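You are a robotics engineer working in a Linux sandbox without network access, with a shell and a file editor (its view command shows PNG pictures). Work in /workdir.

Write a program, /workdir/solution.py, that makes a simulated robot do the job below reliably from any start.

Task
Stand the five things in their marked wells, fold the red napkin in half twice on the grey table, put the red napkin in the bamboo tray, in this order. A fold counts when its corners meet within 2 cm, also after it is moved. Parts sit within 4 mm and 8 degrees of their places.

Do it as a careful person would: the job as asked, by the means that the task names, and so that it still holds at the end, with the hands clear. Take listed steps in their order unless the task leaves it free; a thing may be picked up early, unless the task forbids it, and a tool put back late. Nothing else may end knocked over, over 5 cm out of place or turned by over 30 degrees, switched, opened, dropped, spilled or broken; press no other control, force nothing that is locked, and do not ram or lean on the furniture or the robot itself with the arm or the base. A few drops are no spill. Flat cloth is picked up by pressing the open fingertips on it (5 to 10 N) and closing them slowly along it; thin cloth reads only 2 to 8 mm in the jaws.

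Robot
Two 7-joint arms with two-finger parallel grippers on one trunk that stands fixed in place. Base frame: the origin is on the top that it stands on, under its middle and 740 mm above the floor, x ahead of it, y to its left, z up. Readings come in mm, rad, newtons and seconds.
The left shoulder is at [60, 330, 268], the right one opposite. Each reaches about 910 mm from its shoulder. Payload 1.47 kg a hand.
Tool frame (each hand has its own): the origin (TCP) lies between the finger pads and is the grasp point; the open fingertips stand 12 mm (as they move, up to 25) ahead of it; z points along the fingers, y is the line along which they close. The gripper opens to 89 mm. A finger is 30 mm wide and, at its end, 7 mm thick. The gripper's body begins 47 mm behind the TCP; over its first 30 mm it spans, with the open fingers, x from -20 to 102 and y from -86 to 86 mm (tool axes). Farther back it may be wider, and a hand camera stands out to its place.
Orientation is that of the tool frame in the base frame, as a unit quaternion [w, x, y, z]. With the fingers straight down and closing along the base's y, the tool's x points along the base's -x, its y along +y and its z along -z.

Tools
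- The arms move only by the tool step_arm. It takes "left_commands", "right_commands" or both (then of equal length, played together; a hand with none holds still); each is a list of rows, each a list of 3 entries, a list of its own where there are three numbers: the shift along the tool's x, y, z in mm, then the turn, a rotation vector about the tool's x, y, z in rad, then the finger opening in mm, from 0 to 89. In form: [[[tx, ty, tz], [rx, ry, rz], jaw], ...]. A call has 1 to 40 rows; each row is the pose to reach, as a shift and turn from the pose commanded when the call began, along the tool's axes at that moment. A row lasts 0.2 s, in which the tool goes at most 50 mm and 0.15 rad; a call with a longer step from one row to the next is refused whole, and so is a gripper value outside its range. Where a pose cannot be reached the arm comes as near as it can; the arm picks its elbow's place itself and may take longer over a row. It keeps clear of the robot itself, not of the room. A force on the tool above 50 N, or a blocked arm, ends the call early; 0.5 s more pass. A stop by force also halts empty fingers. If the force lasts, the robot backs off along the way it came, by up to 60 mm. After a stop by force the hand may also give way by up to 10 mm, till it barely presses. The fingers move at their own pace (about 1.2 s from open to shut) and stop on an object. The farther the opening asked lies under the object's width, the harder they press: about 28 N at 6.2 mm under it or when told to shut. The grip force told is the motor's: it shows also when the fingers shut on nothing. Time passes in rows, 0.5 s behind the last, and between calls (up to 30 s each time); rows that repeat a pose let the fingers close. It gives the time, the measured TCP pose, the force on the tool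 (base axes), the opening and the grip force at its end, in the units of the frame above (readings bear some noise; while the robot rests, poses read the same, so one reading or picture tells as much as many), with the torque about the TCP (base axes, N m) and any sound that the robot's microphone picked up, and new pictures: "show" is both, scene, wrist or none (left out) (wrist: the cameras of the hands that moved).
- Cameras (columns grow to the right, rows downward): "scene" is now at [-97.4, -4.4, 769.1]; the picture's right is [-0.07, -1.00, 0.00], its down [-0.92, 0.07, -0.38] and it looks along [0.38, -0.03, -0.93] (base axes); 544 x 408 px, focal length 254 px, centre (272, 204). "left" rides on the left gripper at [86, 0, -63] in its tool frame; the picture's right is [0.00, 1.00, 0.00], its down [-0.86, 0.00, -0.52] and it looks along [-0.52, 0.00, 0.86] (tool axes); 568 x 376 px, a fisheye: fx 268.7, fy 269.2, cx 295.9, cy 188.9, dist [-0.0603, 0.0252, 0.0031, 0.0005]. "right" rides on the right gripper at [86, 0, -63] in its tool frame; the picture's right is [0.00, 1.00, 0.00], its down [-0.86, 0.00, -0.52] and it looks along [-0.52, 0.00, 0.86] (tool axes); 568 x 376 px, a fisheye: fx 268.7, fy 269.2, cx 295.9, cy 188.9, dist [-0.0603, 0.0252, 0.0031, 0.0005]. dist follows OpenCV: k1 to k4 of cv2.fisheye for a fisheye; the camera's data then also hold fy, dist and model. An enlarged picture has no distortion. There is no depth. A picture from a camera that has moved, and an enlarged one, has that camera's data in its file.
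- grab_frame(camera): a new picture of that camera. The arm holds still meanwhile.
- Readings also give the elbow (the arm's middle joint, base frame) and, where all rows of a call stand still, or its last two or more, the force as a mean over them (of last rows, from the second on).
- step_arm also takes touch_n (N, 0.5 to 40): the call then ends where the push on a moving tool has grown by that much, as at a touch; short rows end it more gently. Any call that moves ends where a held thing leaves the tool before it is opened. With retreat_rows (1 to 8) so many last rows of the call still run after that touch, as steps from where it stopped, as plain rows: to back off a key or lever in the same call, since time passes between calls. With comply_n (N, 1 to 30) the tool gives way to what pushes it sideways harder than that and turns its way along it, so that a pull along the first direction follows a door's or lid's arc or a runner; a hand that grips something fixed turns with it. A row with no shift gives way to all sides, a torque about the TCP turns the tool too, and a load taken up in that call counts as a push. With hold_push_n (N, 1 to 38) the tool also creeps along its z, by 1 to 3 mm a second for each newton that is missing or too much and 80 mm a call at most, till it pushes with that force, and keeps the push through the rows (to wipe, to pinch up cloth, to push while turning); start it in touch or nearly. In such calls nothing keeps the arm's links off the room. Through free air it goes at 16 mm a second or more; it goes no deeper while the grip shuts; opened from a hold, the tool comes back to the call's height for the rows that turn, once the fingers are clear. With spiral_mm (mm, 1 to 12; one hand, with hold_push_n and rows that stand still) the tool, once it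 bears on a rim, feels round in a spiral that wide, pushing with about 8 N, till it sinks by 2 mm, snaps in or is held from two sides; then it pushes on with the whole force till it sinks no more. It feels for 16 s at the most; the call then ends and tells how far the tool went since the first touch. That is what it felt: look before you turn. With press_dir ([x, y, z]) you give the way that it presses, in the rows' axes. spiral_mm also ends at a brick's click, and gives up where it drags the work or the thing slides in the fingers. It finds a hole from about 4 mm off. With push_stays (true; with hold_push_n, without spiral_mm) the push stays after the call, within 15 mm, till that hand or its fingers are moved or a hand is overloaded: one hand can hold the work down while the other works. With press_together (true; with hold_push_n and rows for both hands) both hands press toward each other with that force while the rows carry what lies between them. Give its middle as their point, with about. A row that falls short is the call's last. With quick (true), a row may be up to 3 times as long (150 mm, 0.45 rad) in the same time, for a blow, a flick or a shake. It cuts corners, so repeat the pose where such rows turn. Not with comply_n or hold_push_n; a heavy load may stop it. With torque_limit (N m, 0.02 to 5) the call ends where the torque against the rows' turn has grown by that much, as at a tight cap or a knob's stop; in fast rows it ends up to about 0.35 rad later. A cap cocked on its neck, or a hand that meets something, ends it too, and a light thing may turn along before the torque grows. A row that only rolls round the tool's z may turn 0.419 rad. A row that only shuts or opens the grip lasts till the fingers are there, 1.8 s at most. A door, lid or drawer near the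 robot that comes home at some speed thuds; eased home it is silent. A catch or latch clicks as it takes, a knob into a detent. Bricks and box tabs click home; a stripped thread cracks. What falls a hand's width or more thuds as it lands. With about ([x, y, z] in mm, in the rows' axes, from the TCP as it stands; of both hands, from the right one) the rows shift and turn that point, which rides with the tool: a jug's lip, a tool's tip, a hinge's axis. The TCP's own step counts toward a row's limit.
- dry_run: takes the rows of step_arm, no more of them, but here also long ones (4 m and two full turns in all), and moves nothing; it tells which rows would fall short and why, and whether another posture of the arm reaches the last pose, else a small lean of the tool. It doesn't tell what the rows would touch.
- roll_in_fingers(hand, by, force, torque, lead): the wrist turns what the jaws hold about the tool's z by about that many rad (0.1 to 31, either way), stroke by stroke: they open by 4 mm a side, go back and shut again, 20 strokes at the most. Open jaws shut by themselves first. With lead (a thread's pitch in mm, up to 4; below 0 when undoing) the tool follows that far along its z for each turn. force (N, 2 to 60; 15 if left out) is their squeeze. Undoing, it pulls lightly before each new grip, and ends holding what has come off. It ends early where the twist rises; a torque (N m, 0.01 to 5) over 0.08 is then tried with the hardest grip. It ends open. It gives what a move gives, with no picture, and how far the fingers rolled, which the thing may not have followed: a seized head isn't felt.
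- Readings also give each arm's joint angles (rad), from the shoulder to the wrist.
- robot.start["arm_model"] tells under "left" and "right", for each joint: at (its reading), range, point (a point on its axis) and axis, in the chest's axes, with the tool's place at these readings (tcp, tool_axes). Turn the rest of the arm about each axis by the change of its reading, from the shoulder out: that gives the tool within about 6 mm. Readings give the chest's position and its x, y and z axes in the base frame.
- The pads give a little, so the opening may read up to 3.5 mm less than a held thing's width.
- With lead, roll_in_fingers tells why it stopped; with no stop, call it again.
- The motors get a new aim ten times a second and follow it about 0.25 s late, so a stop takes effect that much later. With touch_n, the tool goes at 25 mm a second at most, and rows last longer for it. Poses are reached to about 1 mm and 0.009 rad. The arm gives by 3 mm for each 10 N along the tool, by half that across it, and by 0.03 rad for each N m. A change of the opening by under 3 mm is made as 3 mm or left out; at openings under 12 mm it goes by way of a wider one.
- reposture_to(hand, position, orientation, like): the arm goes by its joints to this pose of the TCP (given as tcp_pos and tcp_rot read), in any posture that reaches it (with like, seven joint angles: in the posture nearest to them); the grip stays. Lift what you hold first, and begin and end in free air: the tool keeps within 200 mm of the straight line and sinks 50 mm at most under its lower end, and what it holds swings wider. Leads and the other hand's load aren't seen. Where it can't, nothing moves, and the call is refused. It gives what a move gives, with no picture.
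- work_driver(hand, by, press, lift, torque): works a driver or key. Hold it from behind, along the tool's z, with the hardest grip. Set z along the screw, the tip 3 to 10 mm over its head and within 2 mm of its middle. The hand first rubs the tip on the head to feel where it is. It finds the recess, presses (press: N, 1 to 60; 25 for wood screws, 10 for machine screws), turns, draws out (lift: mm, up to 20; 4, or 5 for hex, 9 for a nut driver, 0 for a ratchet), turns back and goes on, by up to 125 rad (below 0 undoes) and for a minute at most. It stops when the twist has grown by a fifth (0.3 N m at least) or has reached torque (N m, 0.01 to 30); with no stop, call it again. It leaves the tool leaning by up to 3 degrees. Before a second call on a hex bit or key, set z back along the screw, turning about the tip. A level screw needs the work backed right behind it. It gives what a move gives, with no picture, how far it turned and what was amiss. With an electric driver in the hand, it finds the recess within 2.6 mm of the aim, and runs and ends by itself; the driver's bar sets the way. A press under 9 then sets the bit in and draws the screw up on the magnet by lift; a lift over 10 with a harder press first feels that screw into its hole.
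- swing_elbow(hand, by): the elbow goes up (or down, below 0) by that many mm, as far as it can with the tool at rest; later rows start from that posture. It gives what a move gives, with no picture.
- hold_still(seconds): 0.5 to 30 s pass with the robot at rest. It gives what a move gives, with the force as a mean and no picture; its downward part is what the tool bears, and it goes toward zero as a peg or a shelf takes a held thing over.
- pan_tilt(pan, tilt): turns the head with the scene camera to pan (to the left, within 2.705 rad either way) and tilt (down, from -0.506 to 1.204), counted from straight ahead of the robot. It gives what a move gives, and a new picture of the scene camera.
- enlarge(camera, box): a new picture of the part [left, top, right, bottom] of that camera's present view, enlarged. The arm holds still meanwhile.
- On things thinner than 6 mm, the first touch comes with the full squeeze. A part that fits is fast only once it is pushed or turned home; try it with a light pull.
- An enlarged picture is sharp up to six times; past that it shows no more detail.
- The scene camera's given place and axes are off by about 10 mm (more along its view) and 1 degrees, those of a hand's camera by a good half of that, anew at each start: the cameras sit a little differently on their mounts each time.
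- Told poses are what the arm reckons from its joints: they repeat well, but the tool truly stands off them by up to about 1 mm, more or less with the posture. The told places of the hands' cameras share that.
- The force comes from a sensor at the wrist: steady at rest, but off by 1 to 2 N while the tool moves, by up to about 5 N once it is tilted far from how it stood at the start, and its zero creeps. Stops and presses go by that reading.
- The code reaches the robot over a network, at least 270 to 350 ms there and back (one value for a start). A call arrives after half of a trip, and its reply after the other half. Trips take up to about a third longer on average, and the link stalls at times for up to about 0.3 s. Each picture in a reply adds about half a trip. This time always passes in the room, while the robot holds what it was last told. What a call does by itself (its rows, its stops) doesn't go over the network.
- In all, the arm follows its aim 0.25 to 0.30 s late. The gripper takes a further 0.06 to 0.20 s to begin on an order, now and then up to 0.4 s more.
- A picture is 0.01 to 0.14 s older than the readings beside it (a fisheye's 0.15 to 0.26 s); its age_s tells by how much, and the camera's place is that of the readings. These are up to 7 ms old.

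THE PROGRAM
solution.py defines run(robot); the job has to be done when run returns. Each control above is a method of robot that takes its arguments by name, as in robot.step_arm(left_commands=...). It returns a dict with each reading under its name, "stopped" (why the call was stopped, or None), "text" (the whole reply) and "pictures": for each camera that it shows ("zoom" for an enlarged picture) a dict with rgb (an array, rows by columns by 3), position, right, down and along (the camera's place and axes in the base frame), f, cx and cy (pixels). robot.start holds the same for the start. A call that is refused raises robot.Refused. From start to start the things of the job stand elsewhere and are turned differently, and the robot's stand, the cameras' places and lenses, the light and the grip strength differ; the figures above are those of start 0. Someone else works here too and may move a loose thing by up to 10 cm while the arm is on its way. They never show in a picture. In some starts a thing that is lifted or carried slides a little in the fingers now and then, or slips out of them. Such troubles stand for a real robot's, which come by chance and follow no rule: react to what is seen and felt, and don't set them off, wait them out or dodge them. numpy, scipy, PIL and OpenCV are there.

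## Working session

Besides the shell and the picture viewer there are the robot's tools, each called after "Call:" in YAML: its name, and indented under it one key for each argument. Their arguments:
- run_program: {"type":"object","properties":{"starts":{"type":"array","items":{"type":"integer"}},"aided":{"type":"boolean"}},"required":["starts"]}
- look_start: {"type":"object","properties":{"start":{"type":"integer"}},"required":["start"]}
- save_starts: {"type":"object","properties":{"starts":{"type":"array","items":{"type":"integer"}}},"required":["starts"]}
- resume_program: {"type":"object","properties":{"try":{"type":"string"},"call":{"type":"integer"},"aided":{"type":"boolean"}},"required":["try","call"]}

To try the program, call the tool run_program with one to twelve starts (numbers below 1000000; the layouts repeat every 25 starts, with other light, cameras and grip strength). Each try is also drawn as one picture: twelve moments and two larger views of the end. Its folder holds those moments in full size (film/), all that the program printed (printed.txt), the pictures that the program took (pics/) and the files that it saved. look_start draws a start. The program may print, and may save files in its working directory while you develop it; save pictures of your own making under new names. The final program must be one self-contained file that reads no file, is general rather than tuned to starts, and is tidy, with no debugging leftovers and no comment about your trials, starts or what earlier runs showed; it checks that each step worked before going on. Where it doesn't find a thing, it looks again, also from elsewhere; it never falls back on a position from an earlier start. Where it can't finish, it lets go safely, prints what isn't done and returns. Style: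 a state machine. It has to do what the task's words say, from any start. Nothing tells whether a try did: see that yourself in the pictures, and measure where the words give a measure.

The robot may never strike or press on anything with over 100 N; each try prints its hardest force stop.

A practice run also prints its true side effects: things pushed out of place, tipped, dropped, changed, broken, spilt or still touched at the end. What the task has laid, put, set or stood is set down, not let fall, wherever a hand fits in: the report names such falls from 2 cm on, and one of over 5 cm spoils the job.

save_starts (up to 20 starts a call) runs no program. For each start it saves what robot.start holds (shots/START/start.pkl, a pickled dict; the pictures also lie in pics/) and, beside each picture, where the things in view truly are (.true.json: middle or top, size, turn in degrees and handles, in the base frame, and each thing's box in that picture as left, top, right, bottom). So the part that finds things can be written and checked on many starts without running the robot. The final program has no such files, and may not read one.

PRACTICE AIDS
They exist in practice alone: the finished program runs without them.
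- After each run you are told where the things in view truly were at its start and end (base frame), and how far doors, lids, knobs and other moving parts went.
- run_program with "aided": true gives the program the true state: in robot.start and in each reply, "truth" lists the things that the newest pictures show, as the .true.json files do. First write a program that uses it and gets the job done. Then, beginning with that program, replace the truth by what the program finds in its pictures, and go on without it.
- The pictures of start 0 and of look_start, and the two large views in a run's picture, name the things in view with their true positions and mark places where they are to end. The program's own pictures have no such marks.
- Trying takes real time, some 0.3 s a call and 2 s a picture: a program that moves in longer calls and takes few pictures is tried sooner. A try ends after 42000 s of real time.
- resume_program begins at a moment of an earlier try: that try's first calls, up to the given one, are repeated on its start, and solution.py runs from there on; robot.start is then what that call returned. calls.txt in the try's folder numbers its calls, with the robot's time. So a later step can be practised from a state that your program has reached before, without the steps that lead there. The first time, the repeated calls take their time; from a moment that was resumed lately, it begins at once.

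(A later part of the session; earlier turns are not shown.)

```bash
cd /workdir && cat src/e_hands.py
```

```text
# ---------------------------------------------------------------- handling cloth

PINCH_OPENING = 44.0
PINCH_FORCE = 6.0
CORNER_INSET = 34.0     # of a pinch, along the edge that it closes along
NEAREST = 138.0         # that the two hands come to each other
STRIP_X = 308.0         # the middle of the strip along y on which the napkin is laid
ASIDE = pose_of((400, -480), 300, PI)  # where the right hand waits
SETTLED = "held thing"  # is in the reason for a stop also when cloth only settles in the fingers
SHOULDERS = {"left": (60, 330, 268), "right": (60, -330, 268)}

# A stage is a dict with a pose for each hand that takes part in a move.


def goals_of(*stages):
    return {hand: [stage[hand] for stage in stages] for hand in stages[0]}


def middle_of(stage):
    return np.mean([pose[:2] for pose in stage.values()], axis=0)


def span_of(stage):
    """From the right hand to the left one; zero if only one takes part."""
    poses = list(stage.values())
    return poses[0][:2] - poses[-1][:2]


def lifted(stage, by):
    return {hand: raised(pose, by) for hand, pose in stage.items()}


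def widened(stage, apart):
    """The stage with the hands that far apart."""
    middle, scale = middle_of(stage), apart / max(length(span_of(stage)), 1.0)
    return {hand: shifted(pose, (pose[:2] - middle) * (scale - 1)) for hand, pose in stage.items()}


def stage_of(rig, hands):
    return {hand: rig.pose(hand) for hand in hands}


def tip_pose(xy, z, heading, swing=(0.0, 0.0), opening=0.0):
    """The pose that has the fingertips' middle at a place. swing is the way they lean, and how far."""
    pose = pose_of(xy, z, heading, *turned(swing, -heading))
    pose[:3] -= finger_length(opening) * axes_of(pose)[:, 2]
    return pose


def eased_pose(hand, xy, z, heading, swing=(0.0, 0.0), reach=615):
    """The same for shut fingers; near to or far from its shoulder the hand leans to ease the reach."""
    wrist = np.r_[xy - 270 * np.sin(swing), z + 270 * np.cos(length(swing))] - SHOULDERS[hand]
    excess = max(0.0, length(wrist) - reach) + min(0.0, length(wrist[:2]) - min(222 + z / 2, 310))
    return tip_pose(xy, z, heading, swing + excess / 250 * unit(angle_of(wrist)))


def level_pose(hand, xy, z, heading):
    """The same, but the hand only pitches, so that both fingertips can bear on the table."""
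    swings = np.outer(sorted(np.linspace(-0.4, 0.4, 41), key=abs), unit(heading))
    swing = swings[np.argmax(length(xy - 270 * np.sin(swings) - SHOULDERS[hand][:2]) > 220)]
    return tip_pose(xy, z + 15 * length(swing), heading, swing)


def over_cloth(xy, heading):
    return tip_pose(xy, 10.0, heading)


def below(stage):
    """The hands upright over the cloth, with their fingertips where the stage has them."""
    return {hand: over_cloth((pose[:3] + FINGERTIP * axes_of(pose)[:, 2])[:2], pose[3])
            for hand, pose in stage.items()}


def aloft(stage, z, swing=(0.0, 0.0)):
    return {hand: eased_pose(hand, pose[:2], z, pose[3], swing) for hand, pose in stage.items()}


def bearing(stage, z=10.0):
    return {hand: level_pose(hand, pose[:2], z, pose[3]) for hand, pose in stage.items()}


def holds_cloth(rig, hand):
    return rig.jaw[hand] == 0 and 0.5 < rig.gap(hand) < 16


def carry_cloth(rig, stages, stride):
    """Takes held cloth through the stages; one on the way that an arm cannot quite reach is passed by."""
    for _ in range(len(stages) + 1):
        stopped = rig.play(rig.lines(goals_of(*stages), stride))
        if stopped and SETTLED not in stopped or not all(holds_cloth(rig, hand) for hand in stages[0]):
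            raise Trouble(stopped or "a hand does not hold the napkin")
        misses = [max(length(rig.measured(hand)[0] - pose[:3]) for hand, pose in stage.items()) for stage in stages]
        if misses[-1] < (3 if stopped else 20):
            return
        stages = stages[np.argmin(misses) + 1:] or stages[-1:]
    raise Trouble("a hand fell short with the napkin")


def lift_off(rig, hands, aside=(0, 0)):
    poses = {hand: shifted(rig.pose(hand), aside) for hand in hands}
    stages = [lifted(poses, 12), aloft(below(poses), 75), aloft(below(poses), 150)]
    if rig.play(rig.lines(goals_of(*stages), 35)):
        rig.move(goals_of(*stages[1:]), 35)


def take_up_position(rig, stages, opening):
    """Brings the hands to the first stage. Returns whether the robot can go on through the others."""
    try:
        rig.park_left()
        rig.travel("right", stages[0].get("right", ASIDE), opening)
        if "left" in stages[0]:
            rig.travel("left", stages[0]["left"], opening)
    except Trouble:
        return False
    return rig.reaches(goals_of(*stages))


# ---- pinching it up from the table

@dataclass
class Course:
    """How hanging cloth is laid out: the hands go from start along way, sinking, and it trails them."""
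    start: np.ndarray
    way: float
    profile: tuple      # how far along, and how high, the fingertips are at each stage
    heading: float      # of the hands, or the opposite of it
    lean: float = 0.0   # of the fingers toward the trailing cloth, at the end
    drift: float = 0.0  # of the start along x, for each mm that the hands are apart


def along_the_table(end, way, drop, heading, **others):
    """For cloth that hangs drop below the fingertips. Its lower edge is dragged, so as not to curl under."""
    profile = ((0, drop + 25), (20, drop), (70, drop - 28), (drop + 25, 34), (drop + 45, 15))
    return Course(end - (drop + 45) * unit(way), way, profile, heading, **others)


def over_the_edge(front, y):
    """Toward the robot from beyond the table, whose edge strokes out what is turned under."""
    profile = ((0, SIDE), (0, 140), (55, 125), (150, 60), (SIDE + 12, 28), (SIDE + 37, 15))
    return Course(np.array([front + 45, y]), PI, profile, 0.0)


@dataclass
class Handling:
    """A plan for pinching the cloth, lifting it and laying it out anew."""
    pinches: dict
    course: Course
    apart: float = 0.0  # the hands, when they have pinched
    widest: float = 0.0  # and at the most, when they have pulled the cloth taut

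    def swung(self, share, apart):
        """The hands on their way from the pinches (share 0) round to the course's start (share 1)."""
        course, stage, turn = self.course, widened(self.pinches, apart), 0.0
        middle, start = middle_of(stage), course.start + (course.drift * apart, 0)
        if len(stage) == 2:
            turn = (course.way + PI / 4) % PI - PI / 4 - wrap(angle_of(span_of(stage)) - PI / 2)
        return {hand: over_cloth(middle + share * (start - middle) + turned(pose[:2] - middle, share * turn),
                                 pose[3] + share * (turn + wrap(2 * (course.heading - pose[3] - turn)) / 2))
                for hand, pose in stage.items()}

    def lifting(self):
        return [aloft(self.swung(share, self.apart - 4), 20 + rise * (self.course.profile[0][1] - 20))
                for share, rise in ((0, 0.2), (0, 0.5), (0.08, 0.8), (0.3, 1), (0.65, 1), (1, 1))]

    def laying(self, apart):
        course, hanging = self.course, self.swung(1, apart)
        way, run = unit(course.way), course.profile[-1][0]
        return [aloft({hand: shifted(pose, ahead * way) for hand, pose in hanging.items()},
                      z, -course.lean * ahead / run * way) for ahead, z in course.profile]

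    def stages(self):
        return [aloft(self.pinches, 150), bearing(self.pinches), bearing(widened(self.pinches, self.apart)),
                *self.lifting(), *self.laying(self.widest)]

    def turned_hands(self):
        """The same plan for each way round that the hands can be."""
        for turns in product((0, PI), repeat=len(self.pinches)):
            yield replace(self, pinches={hand: pose + [0, 0, 0, turn, 0, 0]
                                         for (hand, pose), turn in zip(self.pinches.items(), turns)})


def roomiest(rig, plans, obstacles):
    """Those ways to carry out the plans that the arms can follow, the roomiest first."""
    plans = [way for plan in plans for way in plan.turned_hands()]
    rooms = [rig.room_along(goals_of(*plan.stages()), obstacles) for plan in plans]
    return [plans[i] for i in np.argsort(rooms)[::-1] if rooms[i] > 24]


def edge_pinch(place, along, side):
    """A pinch that closes along an edge, which has the cloth to its left (side 1) or right (-1)."""
    inward = along + side * PI / 2
    return over_cloth(place + 14 * unit(inward), inward)


def corner_pinch(tip, side):
    """A pinch at a tip, on the edge that leaves it (side 1) or comes to it (-1)."""
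    return edge_pinch(tip.place + CORNER_INSET * unit(tip.edges[side]), tip.edges[side], side)


def spreadings(one, other, widest, front, limit):
    """Plans for laying the cloth out, same face up and short of y = limit, by two pinches in their
    order on the outline: over the table's edge, and either way along the table."""
    drop, apart = SIDE - 30, max(length(one[:2] - other[:2]) - PINCH_OPENING, NEAREST)
    courses = [over_the_edge(front, limit - SIDE / 2),
               *[along_the_table(np.array([front - 74, y]), way, drop, PI / 2, drift=-0.5)
                 for y, way in ((limit - drop - 43, -PI / 2), (limit - 25, PI / 2))]]
    return [Handling(dict(zip(HANDS, order)), course, apart, max(widest, apart))
            for order, course in zip(((one, other), (one, other), (other, one)), courses)]


def side_spreadings(first, second, front, limit):
    """By the two corners of a side that lies smooth."""
    one, other = corner_pinch(first, 1), corner_pinch(second, -1)
    return spreadings(one, other, length(one[:2] - other[:2]) - PINCH_OPENING + 25, front, limit)


def rough_spreadings(outline, first, second, inset, front, limit):
    """By the edge between two tips. Only the surer corner is pinched itself, for a tip that is a fold
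    would keep its crease; the other hand stays inset from its tip."""
    edge, steps = stretch(outline, first, second), int(inset / OUTLINE_STEP)
    pinches, run = [], len(edge) * OUTLINE_STEP - PINCH_OPENING
    for tip, other, side in ((first, second, 1), (second, first, -1)):
        if tip.trust > other.trust:
            pinches.append(corner_pinch(tip, side))
            run -= CORNER_INSET
        else:
            place, way, _ = fit_line(edge[::side][steps - 10:steps + 11])
            pinches.append(edge_pinch(place, angle_of(way), side))
            run -= inset
    roomy = length(pinches[0][:2] - pinches[1][:2]) > NEAREST and run > NEAREST
    return spreadings(*pinches, min(run + 50, SIDE - 80), front, limit)[1:] if roomy else []


def draggings(pinch, limit):
    """By one hand; a corner comes to lie at the trailing end."""
    course = along_the_table(np.array([STRIP_X, limit - 25]), PI / 2, SIDE + 40, PI / 2)
    return [Handling({hand: pinch}, course) for hand in HANDS]


def halvings(ends, y):
    """Plans for lifting the cloth by the line between two places on its edges, so that it hangs
    doubled, and for laying it down with the fold at y."""
    along = angle_of(ends[1] - ends[0])
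    poses = [over_cloth(end + side * 16 * unit(along), along) for end, side in zip(ends, (1, -1))]
    apart = length(poses[0][:2] - poses[1][:2])
    course = along_the_table(np.array([STRIP_X, y + PINCH_OPENING / 2]), -PI / 2, (SIDE - PINCH_OPENING) / 2,
                             0.0, lean=0.5)
    return [Handling(dict(zip(HANDS, order)), course, apart, apart - 4) for order in (poses, poses[::-1])]


def work_on_cloth(rig, start, end, openings, force):
    """Goes from one stage to the other, and from one opening to the other, with the fingertips pressed down.

    Returns why it stopped, or None.
    """
    farthest = max(length(end[hand][:2] - start[hand][:2]) for hand in start)
    shares = np.r_[np.zeros(8), np.linspace(0, 1, int(max(np.ptp(openings) / 4, farthest / 6)) + 2)[1:], 1]
    jaws = openings[0] + shares * (openings[1] - openings[0])
    stages = [{hand: raised(pose + share * (end[hand] - pose), finger_length(jaw) - finger_length(jaws[0]))
               for hand, pose in start.items()} for share, jaw in zip(shares, jaws)]
    return rig.play(goals_of(*stages), dict.fromkeys(start, jaws), hold_push_n=force)


def take_hold(rig, plan):
    """Shuts the fingertips along the cloth, which raises a ridge; a hand that gets none tries again."""
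    pinches, drawn = bearing(plan.pinches), bearing(widened(plan.pinches, plan.apart))
    for opening in PINCH_OPENING + np.array([0, 6, 14]):
        rig.move(goals_of(lifted(pinches, 25), pinches), 35, opening)
        if work_on_cloth(rig, pinches, drawn, (opening, 0), PINCH_FORCE):
            rig.set_jaws(pinches, 0)
        rig.play(goals_of(lifted(stage_of(rig, pinches), 14)))
        pinches = {hand: pose for hand, pose in pinches.items() if not 1.35 < rig.gap(hand) < 16}
        if not pinches:
            return
        rig.set_jaws(pinches, opening)
    raise Trouble("the napkin does not come up in the fingers")


def smooth_out(rig, hands):
    """Undoes the pinches. The hands come down inward, so that the loose ends trail outward; then the
    fingers open pressed on the cloth, and the outer ones draw the ridges out."""
    stage, opening = below(stage_of(rig, hands)), PINCH_OPENING + 12
    apart = length(span_of(stage))
    start = bearing(widened(stage, apart - 14), 4)
    rig.play(rig.lines(goals_of(bearing(stage, 14), start), 6))
    work_on_cloth(rig, start, bearing(widened(stage, apart + opening + 3), 4), (0, opening), 4)


# ---- taking it by its faces where it juts over the table's front edge

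OVERHANGS = {1: 23.0, 2: 27.0}  # after so many folds
EDGE_OPENING = 84.0
SCOOP_LEAN = 0.68
SCOOP_HEIGHT = 9.0
OUTWARD = {"left": PI / 2, "right": -PI / 2}    # headings that keep the cameras apart


def side_places(side, inward=0.0):
    """For each hand, a place by one end of a side of the folded cloth, which runs from right to left."""
    along = angle_of(side[1] - side[0])
    return {hand: side.mean(0) + out * unit(along) + inward * unit(along + PI / 2)
            for hand, out in zip(HANDS, (66.5, -66.5))}


def leaning_stage(places, z, lean, opening=0.0):
    """The hands side by side, leaning toward -x, each with its lower fingertip at its place."""
    stage = {}
    for hand, place in places.items():
        inward = np.array([-np.sign(lean), 0.0, 0.0]) * opening / 2
        pose = eased_pose(hand, place + inward[:2], z, OUTWARD[hand], np.array([-lean, 0.0]), 640)
        _, across, ahead = axes_of(pose).T
        pose[:3] += (FINGERTIP - finger_length(opening)) * ahead + across * (across @ inward) - inward
        stage[hand] = pose
    return stage


def moved(places, x, y=0.0):
    return {hand: place + (x, y) for hand, place in places.items()}


def between(places, others, share):
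    return {hand: place + share * (others[hand] - place) for hand, place in places.items()}


def pressing_stage(side):
    """The hands over the cloth by the two ends of a side, where they can slide it."""
    turn = angle_of(side[1] - side[0]) - PI / 2
    return {hand: raised(over_cloth(place, OUTWARD[hand] + turn), 6) for hand, place in side_places(side, 50).items()}


def scooping(places):
    """Stages that bring a finger of each hand down past the jutting cloth, in under it, and up to the
    places; the last three brush the cloth upward, so that it comes to lie along the pads."""
    return [leaning_stage(moved(places, out), z, lean, EDGE_OPENING) for out, z, lean in (
        (38, 130, 0.35), (38, -17, 0.35), (2, -44, SCOOP_LEAN), (8, -10, SCOOP_LEAN), (0, SCOOP_HEIGHT, SCOOP_LEAN))]


def scoop_up(rig, places):
    """Lifts the jutting cloth on one finger of each hand, and shuts the other on it."""
    stages, jaws = scooping(places), np.r_[np.linspace(EDGE_OPENING, 0, 13)[1:], 0, 0]
    rig.move(goals_of(*stages[1:3]), 22)
    rig.move(goals_of(*stages[3:]), 8)
    stages = [leaning_stage(places, SCOOP_HEIGHT, SCOOP_LEAN, jaw) for jaw in jaws]
    if rig.play(goals_of(*stages), dict.fromkeys(places, jaws)):
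        rig.move(goals_of(stages[-1]), 5)


def turning_over(start, end):
    """Stages that carry the held end in an arc over the rest of the cloth; the third is the highest."""
    return [leaning_stage(between(start, end, share), z, lean) for share, z, lean in (
        (0.07, 48, 0.4), (0.22, 95, 0.3), (0.45, 120, 0.15), (0.7, 104, 0), (0.9, 58, -0.15), (1, 16, -0.2))]


def stowing(start, end):
    """Stages that lift the folded cloth clear, take it over the tray and draw it out on its floor."""
    hang = SIDE / 2 - OVERHANGS[2]
    over = moved(end, -hang - 20)
    return [leaning_stage(places, z, 0.4) for places, z in (
        (moved(start, -12), 50), (moved(start, -45), 125), (moved(start, -85), hang + 50),
        (between(moved(start, -85), over, 0.5), hang + 55), (over, hang + 45), (moved(over, 3), hang + 12),
        (moved(over, 50), hang - 22), (moved(end, -30), 50), (end, TRAY_FLOOR + 15))]


def let_go(rig, places, z, lean):
    """Draws the lower finger out from under the cloth's end, which settles, and lifts the hands."""
    shares, back = np.linspace(0, 1, 7)[1:], 30 * np.sign(lean)
    stages = [leaning_stage(moved(places, share * back), z, lean, 28 * share) for share in shares]
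    rig.play(goals_of(*stages), dict.fromkeys(places, 28 * shares))
    rig.move(goals_of(leaning_stage(moved(places, 1.15 * back), z + 20, lean, 28),
                      leaning_stage(moved(places, back), 75, lean, 28),
                      leaning_stage(moved(places, 40 if lean < 0 else 0), HOVER, 0.2, 28)), 25)
```

```bash
cd /workdir && cat src/f_job.py
```

```text
# ---------------------------------------------------------------- the job

# Poses of the right hand from which its camera looks.
LOOKOUTS = (pose_of((323, -200), 315, PI, 0.3), pose_of((452, -80), 322, PI, 0.41),
            pose_of((323, 100), 315, PI, 0.3))
OVERVIEWS = (pose_of((510, -330), 250, 2.85, 0.92), pose_of((440, -540), 260, 2.05, 0.92),
             pose_of((450, -100), 260, -2.1, 0.92))
WELL_VIEWS = (((-50, -20), 130, -0.3, 0.0), ((-90, -60), 140, 1.7, 0.6), ((-10, -40), 170, 2.97, 0.54))

WELL_ORDER = (3, 4, 2, 1, 0)    # in which the fingers have room beside the filled wells
MOST_TROUBLES = 14
MOST_HANDLINGS = 8
MOST_SPREADS = 18
MOST_SCOOPS = 3


class Job:
    """The state machine: each state is a method that returns the next one."""

    def __init__(self, robot):
        self.rig = Rig(robot)
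        self.troubles = 0
        self.handlings = 0              # of fallen things
        self.tray = None                # x, y, turn
        self.wells = {}                 # label: number of its well
        self.waiting = list(KINDS)      # the things that are not in their wells yet
        self.places = {}                # kind: where it stands on the table
        self.in_doubt = False           # whether a thing may have fallen
        self.fallen = None              # kind, place, turn
        self.cloth = None               # places that the napkin covers meanwhile
        self.held = None                # the thing in the right hand
        self.grip = None                # the pose in which it was gripped
        self.upright = None             # its axis, in the tool frame
        self.front = None               # the x of the table's front edge
        self.areas = []                 # that the napkin covered before each spreading
        self.folds = 0
        self.slides = 0
        self.scoops = 0                 # that were let go again
        self.outline = None
        self.tips = []
        self.corners = None             # of the folded napkin
        self.stowed = False

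    def run(self):
        state = self.locate_tray
        while state:
            try:
                state = state()
            except (Trouble, self.rig.robot.Refused) as trouble:
                print("Trouble:", trouble)
                self.troubles += 1
                state = self.recover if self.troubles <= MOST_TROUBLES + 2 else None
        self.report()

    def report(self):
        undone = [f"the {kind.name} is not in its well" for kind in self.waiting]
        undone += ["the napkin is not folded twice"] * (self.folds < 2)
        undone += ["the napkin is not in the tray"] * (not self.stowed)
        print("Not done: " + "; ".join(undone) + "." if undone else "The job is done.")

    # ---- after trouble

    def recover(self):
        """Sets down what the hands hold, lifts them clear, and starts over from looking."""
        rig = self.rig
        if self.held and self.still_held():
            self.put_back()
        self.held, self.in_doubt = None, True
        if any(holds_cloth(rig, hand) for hand in HANDS):
            self.lay_down()
        for hand in HANDS:
            if rig.gap(hand) < 80:
                rig.set_jaws([hand], min(89.0, max(30.0, rig.gap(hand) + 14)))
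        rig.play(rig.lines({hand: [hovering(rig.pose(hand))] for hand in HANDS}, 25))
        return self.locate_tray if self.troubles < MOST_TROUBLES else None

    def still_held(self):
        return abs(self.rig.gap("right") - 2 * self.held.radius + 1) < 4.5

    def put_back(self):
        """Stands the held thing where it was taken from."""
        rig, pose = self.rig, self.rig.pose("right")
        way = carry_poses(self.held, self.grip, self.well_of(self.held), pose[3])
        lifted = raised(pose, max(0.0, way[0][2] - pose[2]))
        by_the_middle = [way[1]] if pose[1] > way[1][1] else []
        rig.move({"right": [lifted, *by_the_middle, way[0], raised(self.grip, 30)]}, 30)
        rig.feel({"right": [raised(self.grip, -8)]}, 3, 3)

    def lay_down(self):
        """Lowers cloth that still hangs in the fingers onto the free part of the table."""
        rig = self.rig
        stage = stage_of(rig, [hand for hand in HANDS if holds_cloth(rig, hand)])
        for hand in set(HANDS) - set(stage):
            rig.play(rig.lines({hand: [raised(rig.pose(hand), 60)]}))
            rig.park_left() if hand == "left" else rig.travel(hand, ASIDE)
        shift = (STRIP_X, self.free_limit() - 170) - middle_of(stage)
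        high = {hand: eased_pose(hand, pose[:2], max(pose[2], 330), pose[3]) for hand, pose in stage.items()}
        over, low = [{hand: eased_pose(hand, pose[:2] + shift + (0, on), z, pose[3]) for hand, pose in stage.items()}
                     for on, z in ((-60, 330), (90, 80))]
        rig.play(rig.lines(goals_of(high, over, low), 35))
        rig.feel(goals_of(lifted(stage_of(rig, stage), -62)), 5, 5)

    # ---- the tray

    def sight_tray(self):
        """Finds the tray roughly; a closer measure of it is kept unless it has moved."""
        self.rig.park_left()
        for pose in (*LOOKOUTS[::-1], *OVERVIEWS):
            self.rig.travel("right", pose, 89)
            tray = find_tray(self.rig.look("right"))
            if tray is not None:
                if self.tray is None or length((tray - self.tray) * (1, 1, 150)) > 14:
                    self.tray = tray
                return
        raise Trouble("the tray does not show")

    def locate_tray(self):
        self.sight_tray()
        return self.measure_wells if self.waiting else self.feel_table_edge

    def measure_wells(self):
        """Sees the empty wells from three sides, which also tells how the hand's camera sits."""
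        rig, sightings, fix = self.rig, [], self.rig.fix["right"]
        empty = [self.wells[kind.label] for kind in self.waiting] if self.wells else list(range(5))
        for offset, z, heading, pitch in WELL_VIEWS:
            pose = pose_of(on_tray(self.tray, offset), z, heading + self.tray[2], pitch)
            rig.travel("right", hovering(pose) if len(empty) < 5 else pose, 89)
            wells, reach = on_tray(self.tray, WELLS), 14 if sightings or self.wells else 35
            around = corners_of(wells.min(0) - reach - 25, wells.max(0) + reach + 25)
            view = rig.look("right", at_height(around, WELL_TOP))
            found = find_wells(view, self.tray, empty, reach)
            if len(found) >= (1 if self.wells else 3):
                sightings.append((view, list(found), view.project(at_height(list(found.values()), WELL_TOP))))
                self.tray, rig.fix["right"], miss = calibrate(sightings, self.tray, fix, bool(self.wells))
                if miss > 3:
                    rig.fix["right"] = fix
                    raise Trouble("the wells do not lie in their row")
        if len(sightings) < (1 if self.wells else 3):
            raise Trouble("the wells do not show")
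        self.wells = self.wells or read_labels(view, self.tray)
        self.waiting.sort(key=lambda kind: WELL_ORDER.index(self.wells[kind.label]))
        return self.survey_things

    def well_of(self, kind):
        return on_tray(self.tray, WELLS[self.wells[kind.label]])

    # ---- the five things

    def survey_things(self):
        """Finds the things that are still to be placed. In doubt it looks farther, and for fallen ones too."""
        views, plan = [], Plan((40, -560), (540, self.tray[1] + 125 if self.in_doubt else 60), 2.0)
        free = np.all([length(plan.places - post) > radius for post, radius in (
            ((0, 0), 120), *[(arm.foot, 75) for arm in self.rig.arms.values()],
            *[(self.well_of(kind), 38) for kind in KINDS if kind not in self.waiting])], axis=0)
        for pose in OVERVIEWS + LOOKOUTS * self.in_doubt:
            self.rig.travel("right", pose, 89)
            views.append(self.rig.look("right"))
        self.places = find_things(views, self.waiting, plan, free)
        missing = [kind for kind in self.waiting if kind not in self.places]
        if not self.in_doubt:
            self.in_doubt = bool(missing)
            return self.survey_things if missing else self.pick
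        lying = {kind: find_fallen(views, kind, plan, free, np.radians(np.arange(0, 180, 12)))
                 for kind in missing or self.waiting[:1]}
        kind = max(lying, key=lambda kind: lying[kind][0])
        if lying[kind][0] > LEAST_LYING_SCORE + 0.04 * (not missing):
            self.places.pop(kind, None)
            self.fallen, self.cloth = (kind, *lying[kind][1:]), CLOTH_PLAN.places[red_patches(views[-2], 10.0) > 0]
            return self.stand_up
        if not self.places:
            raise Trouble(f"the {kind.name} does not show")
        return self.pick

    def floor_at(self, place):
        if beyond_tray(self.tray, place) > 0:
            return 0.0
        return TRAY_FLOOR if turned(place - self.tray[:2], -self.tray[2])[0] > TRAY_OPEN[0, 0] else WELL_TOP

    def obstacles(self):
        """The things that stand on the table or in their wells, as (kind, place, floor)."""
        return ([(kind, place, 0.0) for kind, place in self.places.items()]
                + [(kind, self.well_of(kind), TRAY_FLOOR) for kind in KINDS if kind not in self.waiting])

    def has_room(self, kind, pose):
        """Whether the right hand can come down to the pose, open for the kind."""
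        arm = self.rig.arms["right"]
        return (clearance(pose, kind.opening, self.obstacles()) > 4 and arm.foot_room(pose, kind.opening) > FOOT_ROOM
                and all(arm.posture(stop) is not None for stop in (pose, hovering(pose))))

    def free_spots(self, kind):
        """Places on the bare table, each with a heading for the hand, the roomiest first."""
        rated = []
        for spot in Plan((280, -380), (441, -219), 40.0).places.reshape(-1, 2):
            room = min([length(self.cloth - spot).min(initial=200) - 30]
                       + [length(place - spot) - other.radius - 40 for other, place, _ in self.obstacles()])
            for heading in np.arange(12) * PI / 6:
                hand = clearance(stood_up(kind, spot, heading), 89, self.obstacles())
                rated.append((min(room, hand, 45) - 0.05 * length(spot - (360, -300)), spot, heading))
        return [(spot, heading) for _, spot, heading in sorted(rated, key=lambda entry: -entry[0])]

    def grip_for_fallen(self):
        """Looks at the fallen thing's ends. Returns a grip, and whether that is the one to stand it up by."""
        rig, (kind, place, turn) = self.rig, self.fallen
        floor, ways = self.floor_at(place), []
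        for pitch, heading in product((FALLEN_PITCH, 0.1, 0.5), (turn, turn + PI)):
            grip = fallen_grip(kind, place, floor, heading, pitch)
            if not self.has_room(kind, grip) or ways and pitch != FALLEN_PITCH:
                continue
            rig.travel("right", hovering(grip), kind.opening)
            rig.move({"right": [raised(grip, 85)]})
            view = rig.look("right")
            rig.move({"right": [hovering(grip)]})
            score, seen, heading = find_fallen([view], kind, Plan(place - 70, place + 71, 2.0), 1.0,
                                               heading + np.radians(np.arange(-20, 21, 5)), floor)
            along, across = turned(seen - place, -heading)
            if score < LEAST_LYING_SCORE / 2 or abs(along) > 22 or abs(across) > 15:
                raise Trouble(f"the fallen {kind.name} is not where it was seen")
            seen = seen - 0.7 * along * unit(heading)
            marks = end_marks(view, kind, seen, floor, heading) if pitch == FALLEN_PITCH else 0.0
            ways.append((marks, fallen_grip(kind, seen, floor, heading, pitch)))
        if not ways:
            raise Trouble(f"there is no way to grip the fallen {kind.name}")
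        marks, grip = max(ways, key=lambda way: way[0])
        return grip, len(ways) == 2 or marks > LEAST_MARKS

    def way_to_free_spot(self, kind, grip, standing):
        """Poses that take a fallen thing to where it stands, or lies with both its ends in reach."""
        rig = self.rig
        for spot, heading in self.free_spots(kind):
            heading = grip[3] + wrap(heading - grip[3])
            goal = stood_up(kind, spot, heading) if standing else fallen_grip(kind, spot, 0.0, heading, grip[4])
            later = [] if standing else [fallen_grip(kind, spot, 0.0, heading + turn) for turn in (0, PI)]
            way = [hovering(grip), hovering(goal), raised(goal, 16)]
            if all(self.has_room(kind, pose) for pose in (goal, *later)) and rig.can_follow("right", way):
                return way
        raise Trouble(f"there is no room for the fallen {kind.name}")

    def stand_up(self):
        """Stands the fallen thing on a free spot; if its top is out of reach, first lays it there."""
        rig, kind = self.rig, self.fallen[0]
        grip, standing = self.grip_for_fallen()
        rig.travel("right", hovering(grip), kind.opening)
        if not rig.can_follow("right", [grip]):
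            rig.repose("right", rig.arms["right"].posture(hovering(grip)))
        way = self.way_to_free_spot(kind, grip, standing)
        rig.move({"right": [raised(grip, 30)]}, 25)
        rig.feel({"right": [grip]}, 4, 4)
        rig.set_jaws(["right"], 2 * kind.radius - 8)
        self.held, self.grip = kind, rig.pose("right")
        if not self.still_held():
            raise Trouble(f"the {kind.name} is not in the fingers")
        rig.move({"right": way}, 30)
        rig.feel({"right": [raised(way[-1], -32)]}, 3, 3)
        rig.set_jaws(["right"], kind.opening)
        self.held, back = None, approach_pose(rig.pose("right"))
        rig.move({"right": [back, hovering(back)]}, 25)
        self.handlings += 1
        return self.survey_things if self.handlings < MOST_HANDLINGS else None

    def approach(self):
        """Brings the open hand near a thing that it can grip. Returns its kind, hold and heading."""
        rig, placing = self.rig, PLACING_HEADING + self.tray[2]
        for kind, place in self.places.items():
            others = [entry for entry in self.obstacles() if entry[0] is not kind]
            ways = ways_to_grip(rig.arms["right"], kind, place, others, self.well_of(kind), placing)
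            for hold, heading in islice(ways, 12):
                grip = grip_pose(hold, place, self.floor_at(place), heading)
                try:
                    rig.travel("right", approach_pose(grip), kind.opening)
                except Trouble:
                    continue
                carry = carry_poses(hold, grip, self.well_of(kind), placing)
                if rig.reaches({"right": [raised(grip, 40), grip, *carry[:2]]}):
                    return kind, hold, heading
        raise Trouble("there is no way to grip a thing")

    def pick(self):
        rig = self.rig
        kind, hold, heading = self.approach()
        floor = self.floor_at(self.places[kind])
        place = trace_top(rig.look("right"), kind, self.places[kind], floor, 10.0)
        if place is None:
            raise Trouble(f"the {kind.name} is not where it was seen")
        self.grip = grip_pose(hold, place, floor, heading)
        rig.move({"right": [raised(self.grip, 60), self.grip]}, 22)
        rig.set_jaws(["right"], 2 * kind.radius - 8)
        self.held, self.upright = hold, rig.measured("right")[1].T @ UP
        if not self.still_held():
            raise Trouble(f"the {kind.name} is not in the fingers")
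        return self.carry

    def carry(self):
        way = carry_poses(self.held, self.grip, self.well_of(self.held), PLACING_HEADING + self.tray[2])
        self.rig.move({"right": way}, 35)
        if not self.still_held():
            raise Trouble(f"the {self.held.name} has left the fingers")
        return self.place

    def aim_at_well(self):
        """The pose that has the held thing's foot over its well, from one picture of both."""
        rig, kind = self.rig, self.held
        number, pose = self.wells[kind.label], rig.pose("right")
        top = pose[:2] + kind.reach * unit(pose[3])
        view = rig.look("right", np.vstack([
            at_height(top + ring(8) * (kind.top + 10), CARRY_HEIGHT + kind.height),
            at_height(self.well_of(kind) + ring(8) * (kind.top + 20), WELL_TOP)]))
        well = find_wells(view, self.tray, [number], 6).get(number)
        top = trace_top(view, kind, top, CARRY_HEIGHT, 6.0, np.ones(view.rgb.shape[:2], np.float32))
        if well is None or top is None:
            raise Trouble(f"the {kind.name} and its well do not both show")
        self.tray[:2] += well - self.well_of(kind)
        foot = top - kind.height * (rig.measured("right")[1] @ self.upright)[:2]
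        return shifted(pose, well - foot)

    def place(self):
        """Lowers the thing by touch; where it meets the rim, it is tried a little to each side."""
        rig, kind, above = self.rig, self.held, self.aim_at_well()
        low = raised(above, WELL_TOP + 8 - CARRY_HEIGHT)
        seat = raised(above, TRAY_FLOOR - CARRY_HEIGHT)
        rig.move({"right": [above, raised(low, 10)]}, 25)
        for offset in ((0, 0), *(2.0 * ring(6))):
            rig.move({"right": [shifted(low, offset)]}, 5)
            rig.feel({"right": [raised(shifted(seat, offset), -4)]}, 2.5, 3)
            if not self.still_held():
                raise Trouble(f"the {kind.name} has left the fingers")
            if rig.measured("right")[0][2] - seat[2] < 8:
                rig.set_jaws(["right"], 2 * kind.radius + 12)
                rig.move({"right": [shifted(above, offset)]}, 25)
                return self.check_seat
            rig.move({"right": [shifted(low, offset)]}, 10)
        raise Trouble(f"the {kind.name} does not go into its well")

    def check_seat(self):
        """Looks for the thing's top over its well, from farther back if it does not show."""
        rig, kind, self.held = self.rig, self.held, None
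        pose = rig.pose("right")
        for back, up in ((0, 0), (40, 20), (20, 70)):
            rig.travel("right", raised(shifted(pose, -back * unit(pose[3])), up), 89 if back else None)
            top = trace_top(rig.look("right"), kind, self.well_of(kind), TRAY_FLOOR, 5.0)
            if top is not None and length(top - self.well_of(kind)) < 5:
                self.waiting, self.in_doubt = [other for other in self.waiting if other.name != kind.name], False
                return self.survey_things if self.waiting else self.feel_table_edge
        raise Trouble(f"the {kind.name} does not show in its well")

    # ---- the napkin

    def free_limit(self):
        """The y up to which the table is free for the napkin."""
        return min(100.0, on_tray(self.tray, corners_of(-TRAY_SIZE / 2, TRAY_SIZE / 2))[:, 1].min() - 35)

    def feel_table_edge(self):
        """Finds the table's front edge with the side of the shut fingers."""
        rig, y = self.rig, self.free_limit() - 300
        for x in () if self.front else (540, 590, 640):
            below = tip_pose((x, y), -10, 0.0)
            rig.travel("right", hovering(below), 0)
            rig.move({"right": [raised(below, 45)]})
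            if not rig.feel({"right": [below]}, 5, 3) and rig.feel({"right": [shifted(below, (-110, 0))]}, 4, 2):
                self.front = rig.measured("right")[0][0] - 15
            rig.move({"right": [shifted(raised(rig.pose("right"), 6), (6, 0)), hovering(rig.pose("right"))]})
            if self.front:
                break
        if not self.front:
            raise Trouble("the table's front edge is not to be felt")
        return self.survey_napkin

    def safe_ways(self, plans):
        """The ways to carry out the plans that keep the hands off the tray and what stands in it."""
        seated = np.c_[at_height(on_tray(self.tray, WELLS), 52), WELL_RADII + 10]
        rim = evenly(on_tray(self.tray, corners_of(*TRAY_OPEN)), 5.0)
        return roomiest(self.rig, [plan for plan in plans if all(
            pose[0] + 12 + 16 * abs(np.sin(pose[3])) < self.front and length(rim - pose[:2]).min() > 34
            for pose in plan.pinches.values())], seated)

    def napkin_outlines(self, poses, count, z=1.0):
        """The napkin's outline from that many of the poses."""
        self.rig.park_left()
        outlines = []
        for pose in (*poses, *OVERVIEWS):
            self.rig.travel("right", pose, 89)
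            outline = napkin_outline(self.rig.look("right"), z)
            outlines += [] if outline is None else [outline]
            if len(outlines) == count:
                return outlines
        raise Trouble("the napkin does not show")

    def survey_napkin(self):
        """Checks the folds that were made; without any, checks whether the napkin lies open."""
        if self.folds:
            self.outline, = self.napkin_outlines(LOOKOUTS[1:], 1, 2.0 * self.folds)
            self.corners = folded_corners(self.outline, self.folds)
            if self.corners is not None:
                if length(self.corners[:2] - self.jutting_side()).max() > 5 + self.slides + 2 * self.scoops:
                    return self.slide_out
                self.slides = 0
                return self.fold_again if self.folds == 1 else self.stow
            self.folds = 0
        first, self.outline, last = self.napkin_outlines(LOOKOUTS, 3)
        self.tips = tips_of(self.outline, (first, last))
        slack = 1.5 * sum(area > 0.97 * SIDE ** 2 for area in self.areas[-4:])
        return self.fold_once if lies_open(self.outline, slack) else self.spread

    def reach_for(self, plans):
        """Brings the hands over the pinches of the first plan that the robot can carry out."""
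        for plan in islice(plans, 10):
            if take_up_position(self.rig, plan.stages(), PINCH_OPENING):
                self.check_unmoved(next(reversed(plan.pinches)))
                return plan
        return None

    def check_unmoved(self, hand):
        if has_moved(self.rig.look(hand), self.outline, 25 if self.folds or lies_open(self.outline) else 55):
            raise Trouble("the napkin is not where it was seen")

    def ways_to_spread(self):
        """By a smooth side, over the table's edge if it can be; or else by what seems an edge; where
        that has not helped for a while, with one hand."""
        outline, table = self.outline, (self.front, self.free_limit())
        plans = [(stray + 7 * (plan.course.way != PI), plan) for stray, *pair in smooth_sides(outline, self.tips)
                 for plan in side_spreadings(*pair, *table)]
        for _, plan in sorted(plans, key=lambda entry: entry[0]):
            yield from self.safe_ways([plan])[:2]
        if len(self.areas) % 4 or max(self.areas[-2:]) > 0.55 * SIDE ** 2:
            for pair, inset in product(likely_edges(outline, self.tips)[:6], (95, 75, 55)):
                yield from self.safe_ways(rough_spreadings(outline, *pair, inset, *table))[:1]
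        for tip in sorted(self.tips, key=lambda tip: -tip.trust):
            yield from self.safe_ways(draggings(corner_pinch(tip, 1), table[1]))[:1]
        yield from self.safe_ways(draggings(over_cloth(outline.mean(0), PI / 2), table[1]))

    def spread(self):
        """Hangs the napkin from an edge, pulls it taut and lays it out on the table."""
        rig = self.rig
        self.areas.append(area_of(self.outline))
        if len(self.areas) > MOST_SPREADS:
            return None
        plan = self.reach_for(self.ways_to_spread())
        if plan is None:
            raise Trouble("there is no way to take hold of the napkin")
        take_hold(rig, plan)
        carry_cloth(rig, plan.lifting(), 45)
        rig.feel(goals_of(plan.laying(plan.widest)[0]), 4, 2.5)
        taut = length(span_of(below(stage_of(rig, plan.pinches))))
        carry_cloth(rig, plan.laying(taut - 5), 35)
        smooth_out(rig, plan.pinches)
        lift_off(rig, plan.pinches)
        return self.survey_napkin

    def fold_once(self):
        """Lifts the napkin by its middle line and lays it down doubled, along x."""
        rig, y = self.rig, self.free_limit() - 205
        plan = self.reach_for(way for ends in middle_lines(self.outline, self.tips)
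                              for way in self.safe_ways(halvings(ends, y))[:2])
        if plan is None:
            return self.spread
        take_hold(rig, plan)
        carry_cloth(rig, plan.lifting(), 25)
        carry_cloth(rig, plan.laying(plan.widest), 25)
        rig.set_jaws(HANDS, 26)
        lift_off(rig, HANDS, (0, -26))
        self.folds = 1
        return self.survey_napkin

    def jutting_side(self):
        """Where the folded napkin's front side has to lie to be taken by its faces."""
        side, x = self.corners[:2], self.front + OVERHANGS[self.folds]
        middle, half = np.clip(side[:, 1].mean(), -45, self.free_limit() - 90), length(side[1] - side[0]) / 2
        return np.array([[x, middle - half], [x, middle + half]])

    def slide_out(self):
        """Presses on the folded napkin and slides it until its end juts over the table's front edge."""
        rig = self.rig
        self.slides += 1
        start, end = pressing_stage(self.corners[:2]), pressing_stage(self.jutting_side())
        if not take_up_position(rig, [lifted(start, 125), start, end], 30):
            self.folds = 0
            raise Trouble("there is no way to slide the napkin")
        self.check_unmoved("right")
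        rig.move(goals_of(lifted(start, 25), start), 35)
        work_on_cloth(rig, start, end, (30, 30), 4)
        lift_off(rig, HANDS)
        return self.survey_napkin

    def take_jutting_end(self):
        """Returns where the fingertips hold the napkin's front end.

        Where the jaws do not read the thickness of its layers, they let it go again and None is returned.
        """
        rig = self.rig
        places = {hand: np.array([self.front + 3, y]) for hand, (_, y) in side_places(self.corners[:2]).items()}
        if not take_up_position(rig, scooping(places), EDGE_OPENING):
            raise Trouble("the hands cannot reach under the napkin")
        self.check_unmoved("right")
        scoop_up(rig, places)
        excess = np.array([rig.gap(hand) for hand in HANDS]) - LAYER * 2 ** self.folds
        if np.all((excess > -0.7) & (excess < 2.2)) or self.scoops >= MOST_SCOOPS and excess.min() > -1.5:
            self.scoops = 0
            return places
        let_go(rig, places, SCOOP_HEIGHT, 0.4)
        self.scoops += 1
        if self.scoops > MOST_SCOOPS:
            raise Trouble("the napkin's layers are not in the fingers")
        return None

    def fold_again(self):
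        """Turns the jutting end over, so that its loose corners come onto those of the other end.

        What the fingers have drawn in while they shut shows in how far the other end has followed.
        """
        rig, places = self.rig, side_places(self.corners[:1:-1])
        head, tail = [edges_at(self.outline, corner) for corner in self.corners[1:3]]
        head[0] = max(head[0], tail[0] + SIDE + 1)
        start = self.take_jutting_end()
        if start is None:
            return self.survey_napkin
        end = moved(places, *(tail - places["left"] + (head - start["left"]) * (1, -1) + (5, 0)))
        carry_cloth(rig, turning_over(start, moved(end, 16))[:3], 25)
        outline = napkin_outline(rig.look("right"), 2.0)
        drawn = np.zeros(2) if outline is None else edges_at(outline, tail + (8, 0)) - tail
        end = moved(end, 2 * drawn[0], drawn[1])
        carry_cloth(rig, turning_over(start, end)[3:], 25)
        let_go(rig, end, 16, -0.2)
        self.folds = 2
        return self.survey_napkin

    def stow(self):
        """Takes the folded napkin by its fold and lays it in the tray."""
        rig = self.rig
        self.sight_tray()
        start = self.take_jutting_end()
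        if start is None:
            return self.survey_napkin
        end = side_places(on_tray(self.tray, np.array([[90, -103], [90, 63]])))
        carry_cloth(rig, stowing(start, end), 28)
        let_go(rig, end, TRAY_FLOOR + 15, 0.4)
        return self.check_tray

    def check_tray(self):
        outline, = self.napkin_outlines(LOOKOUTS[::-1], 1, TRAY_FLOOR + 4)
        self.stowed = beyond_tray(self.tray, outline).max() < 5 and folded_corners(outline, 2) is not None
        return None if self.stowed else self.survey_napkin


def run(robot):
    Job(robot).run()
```

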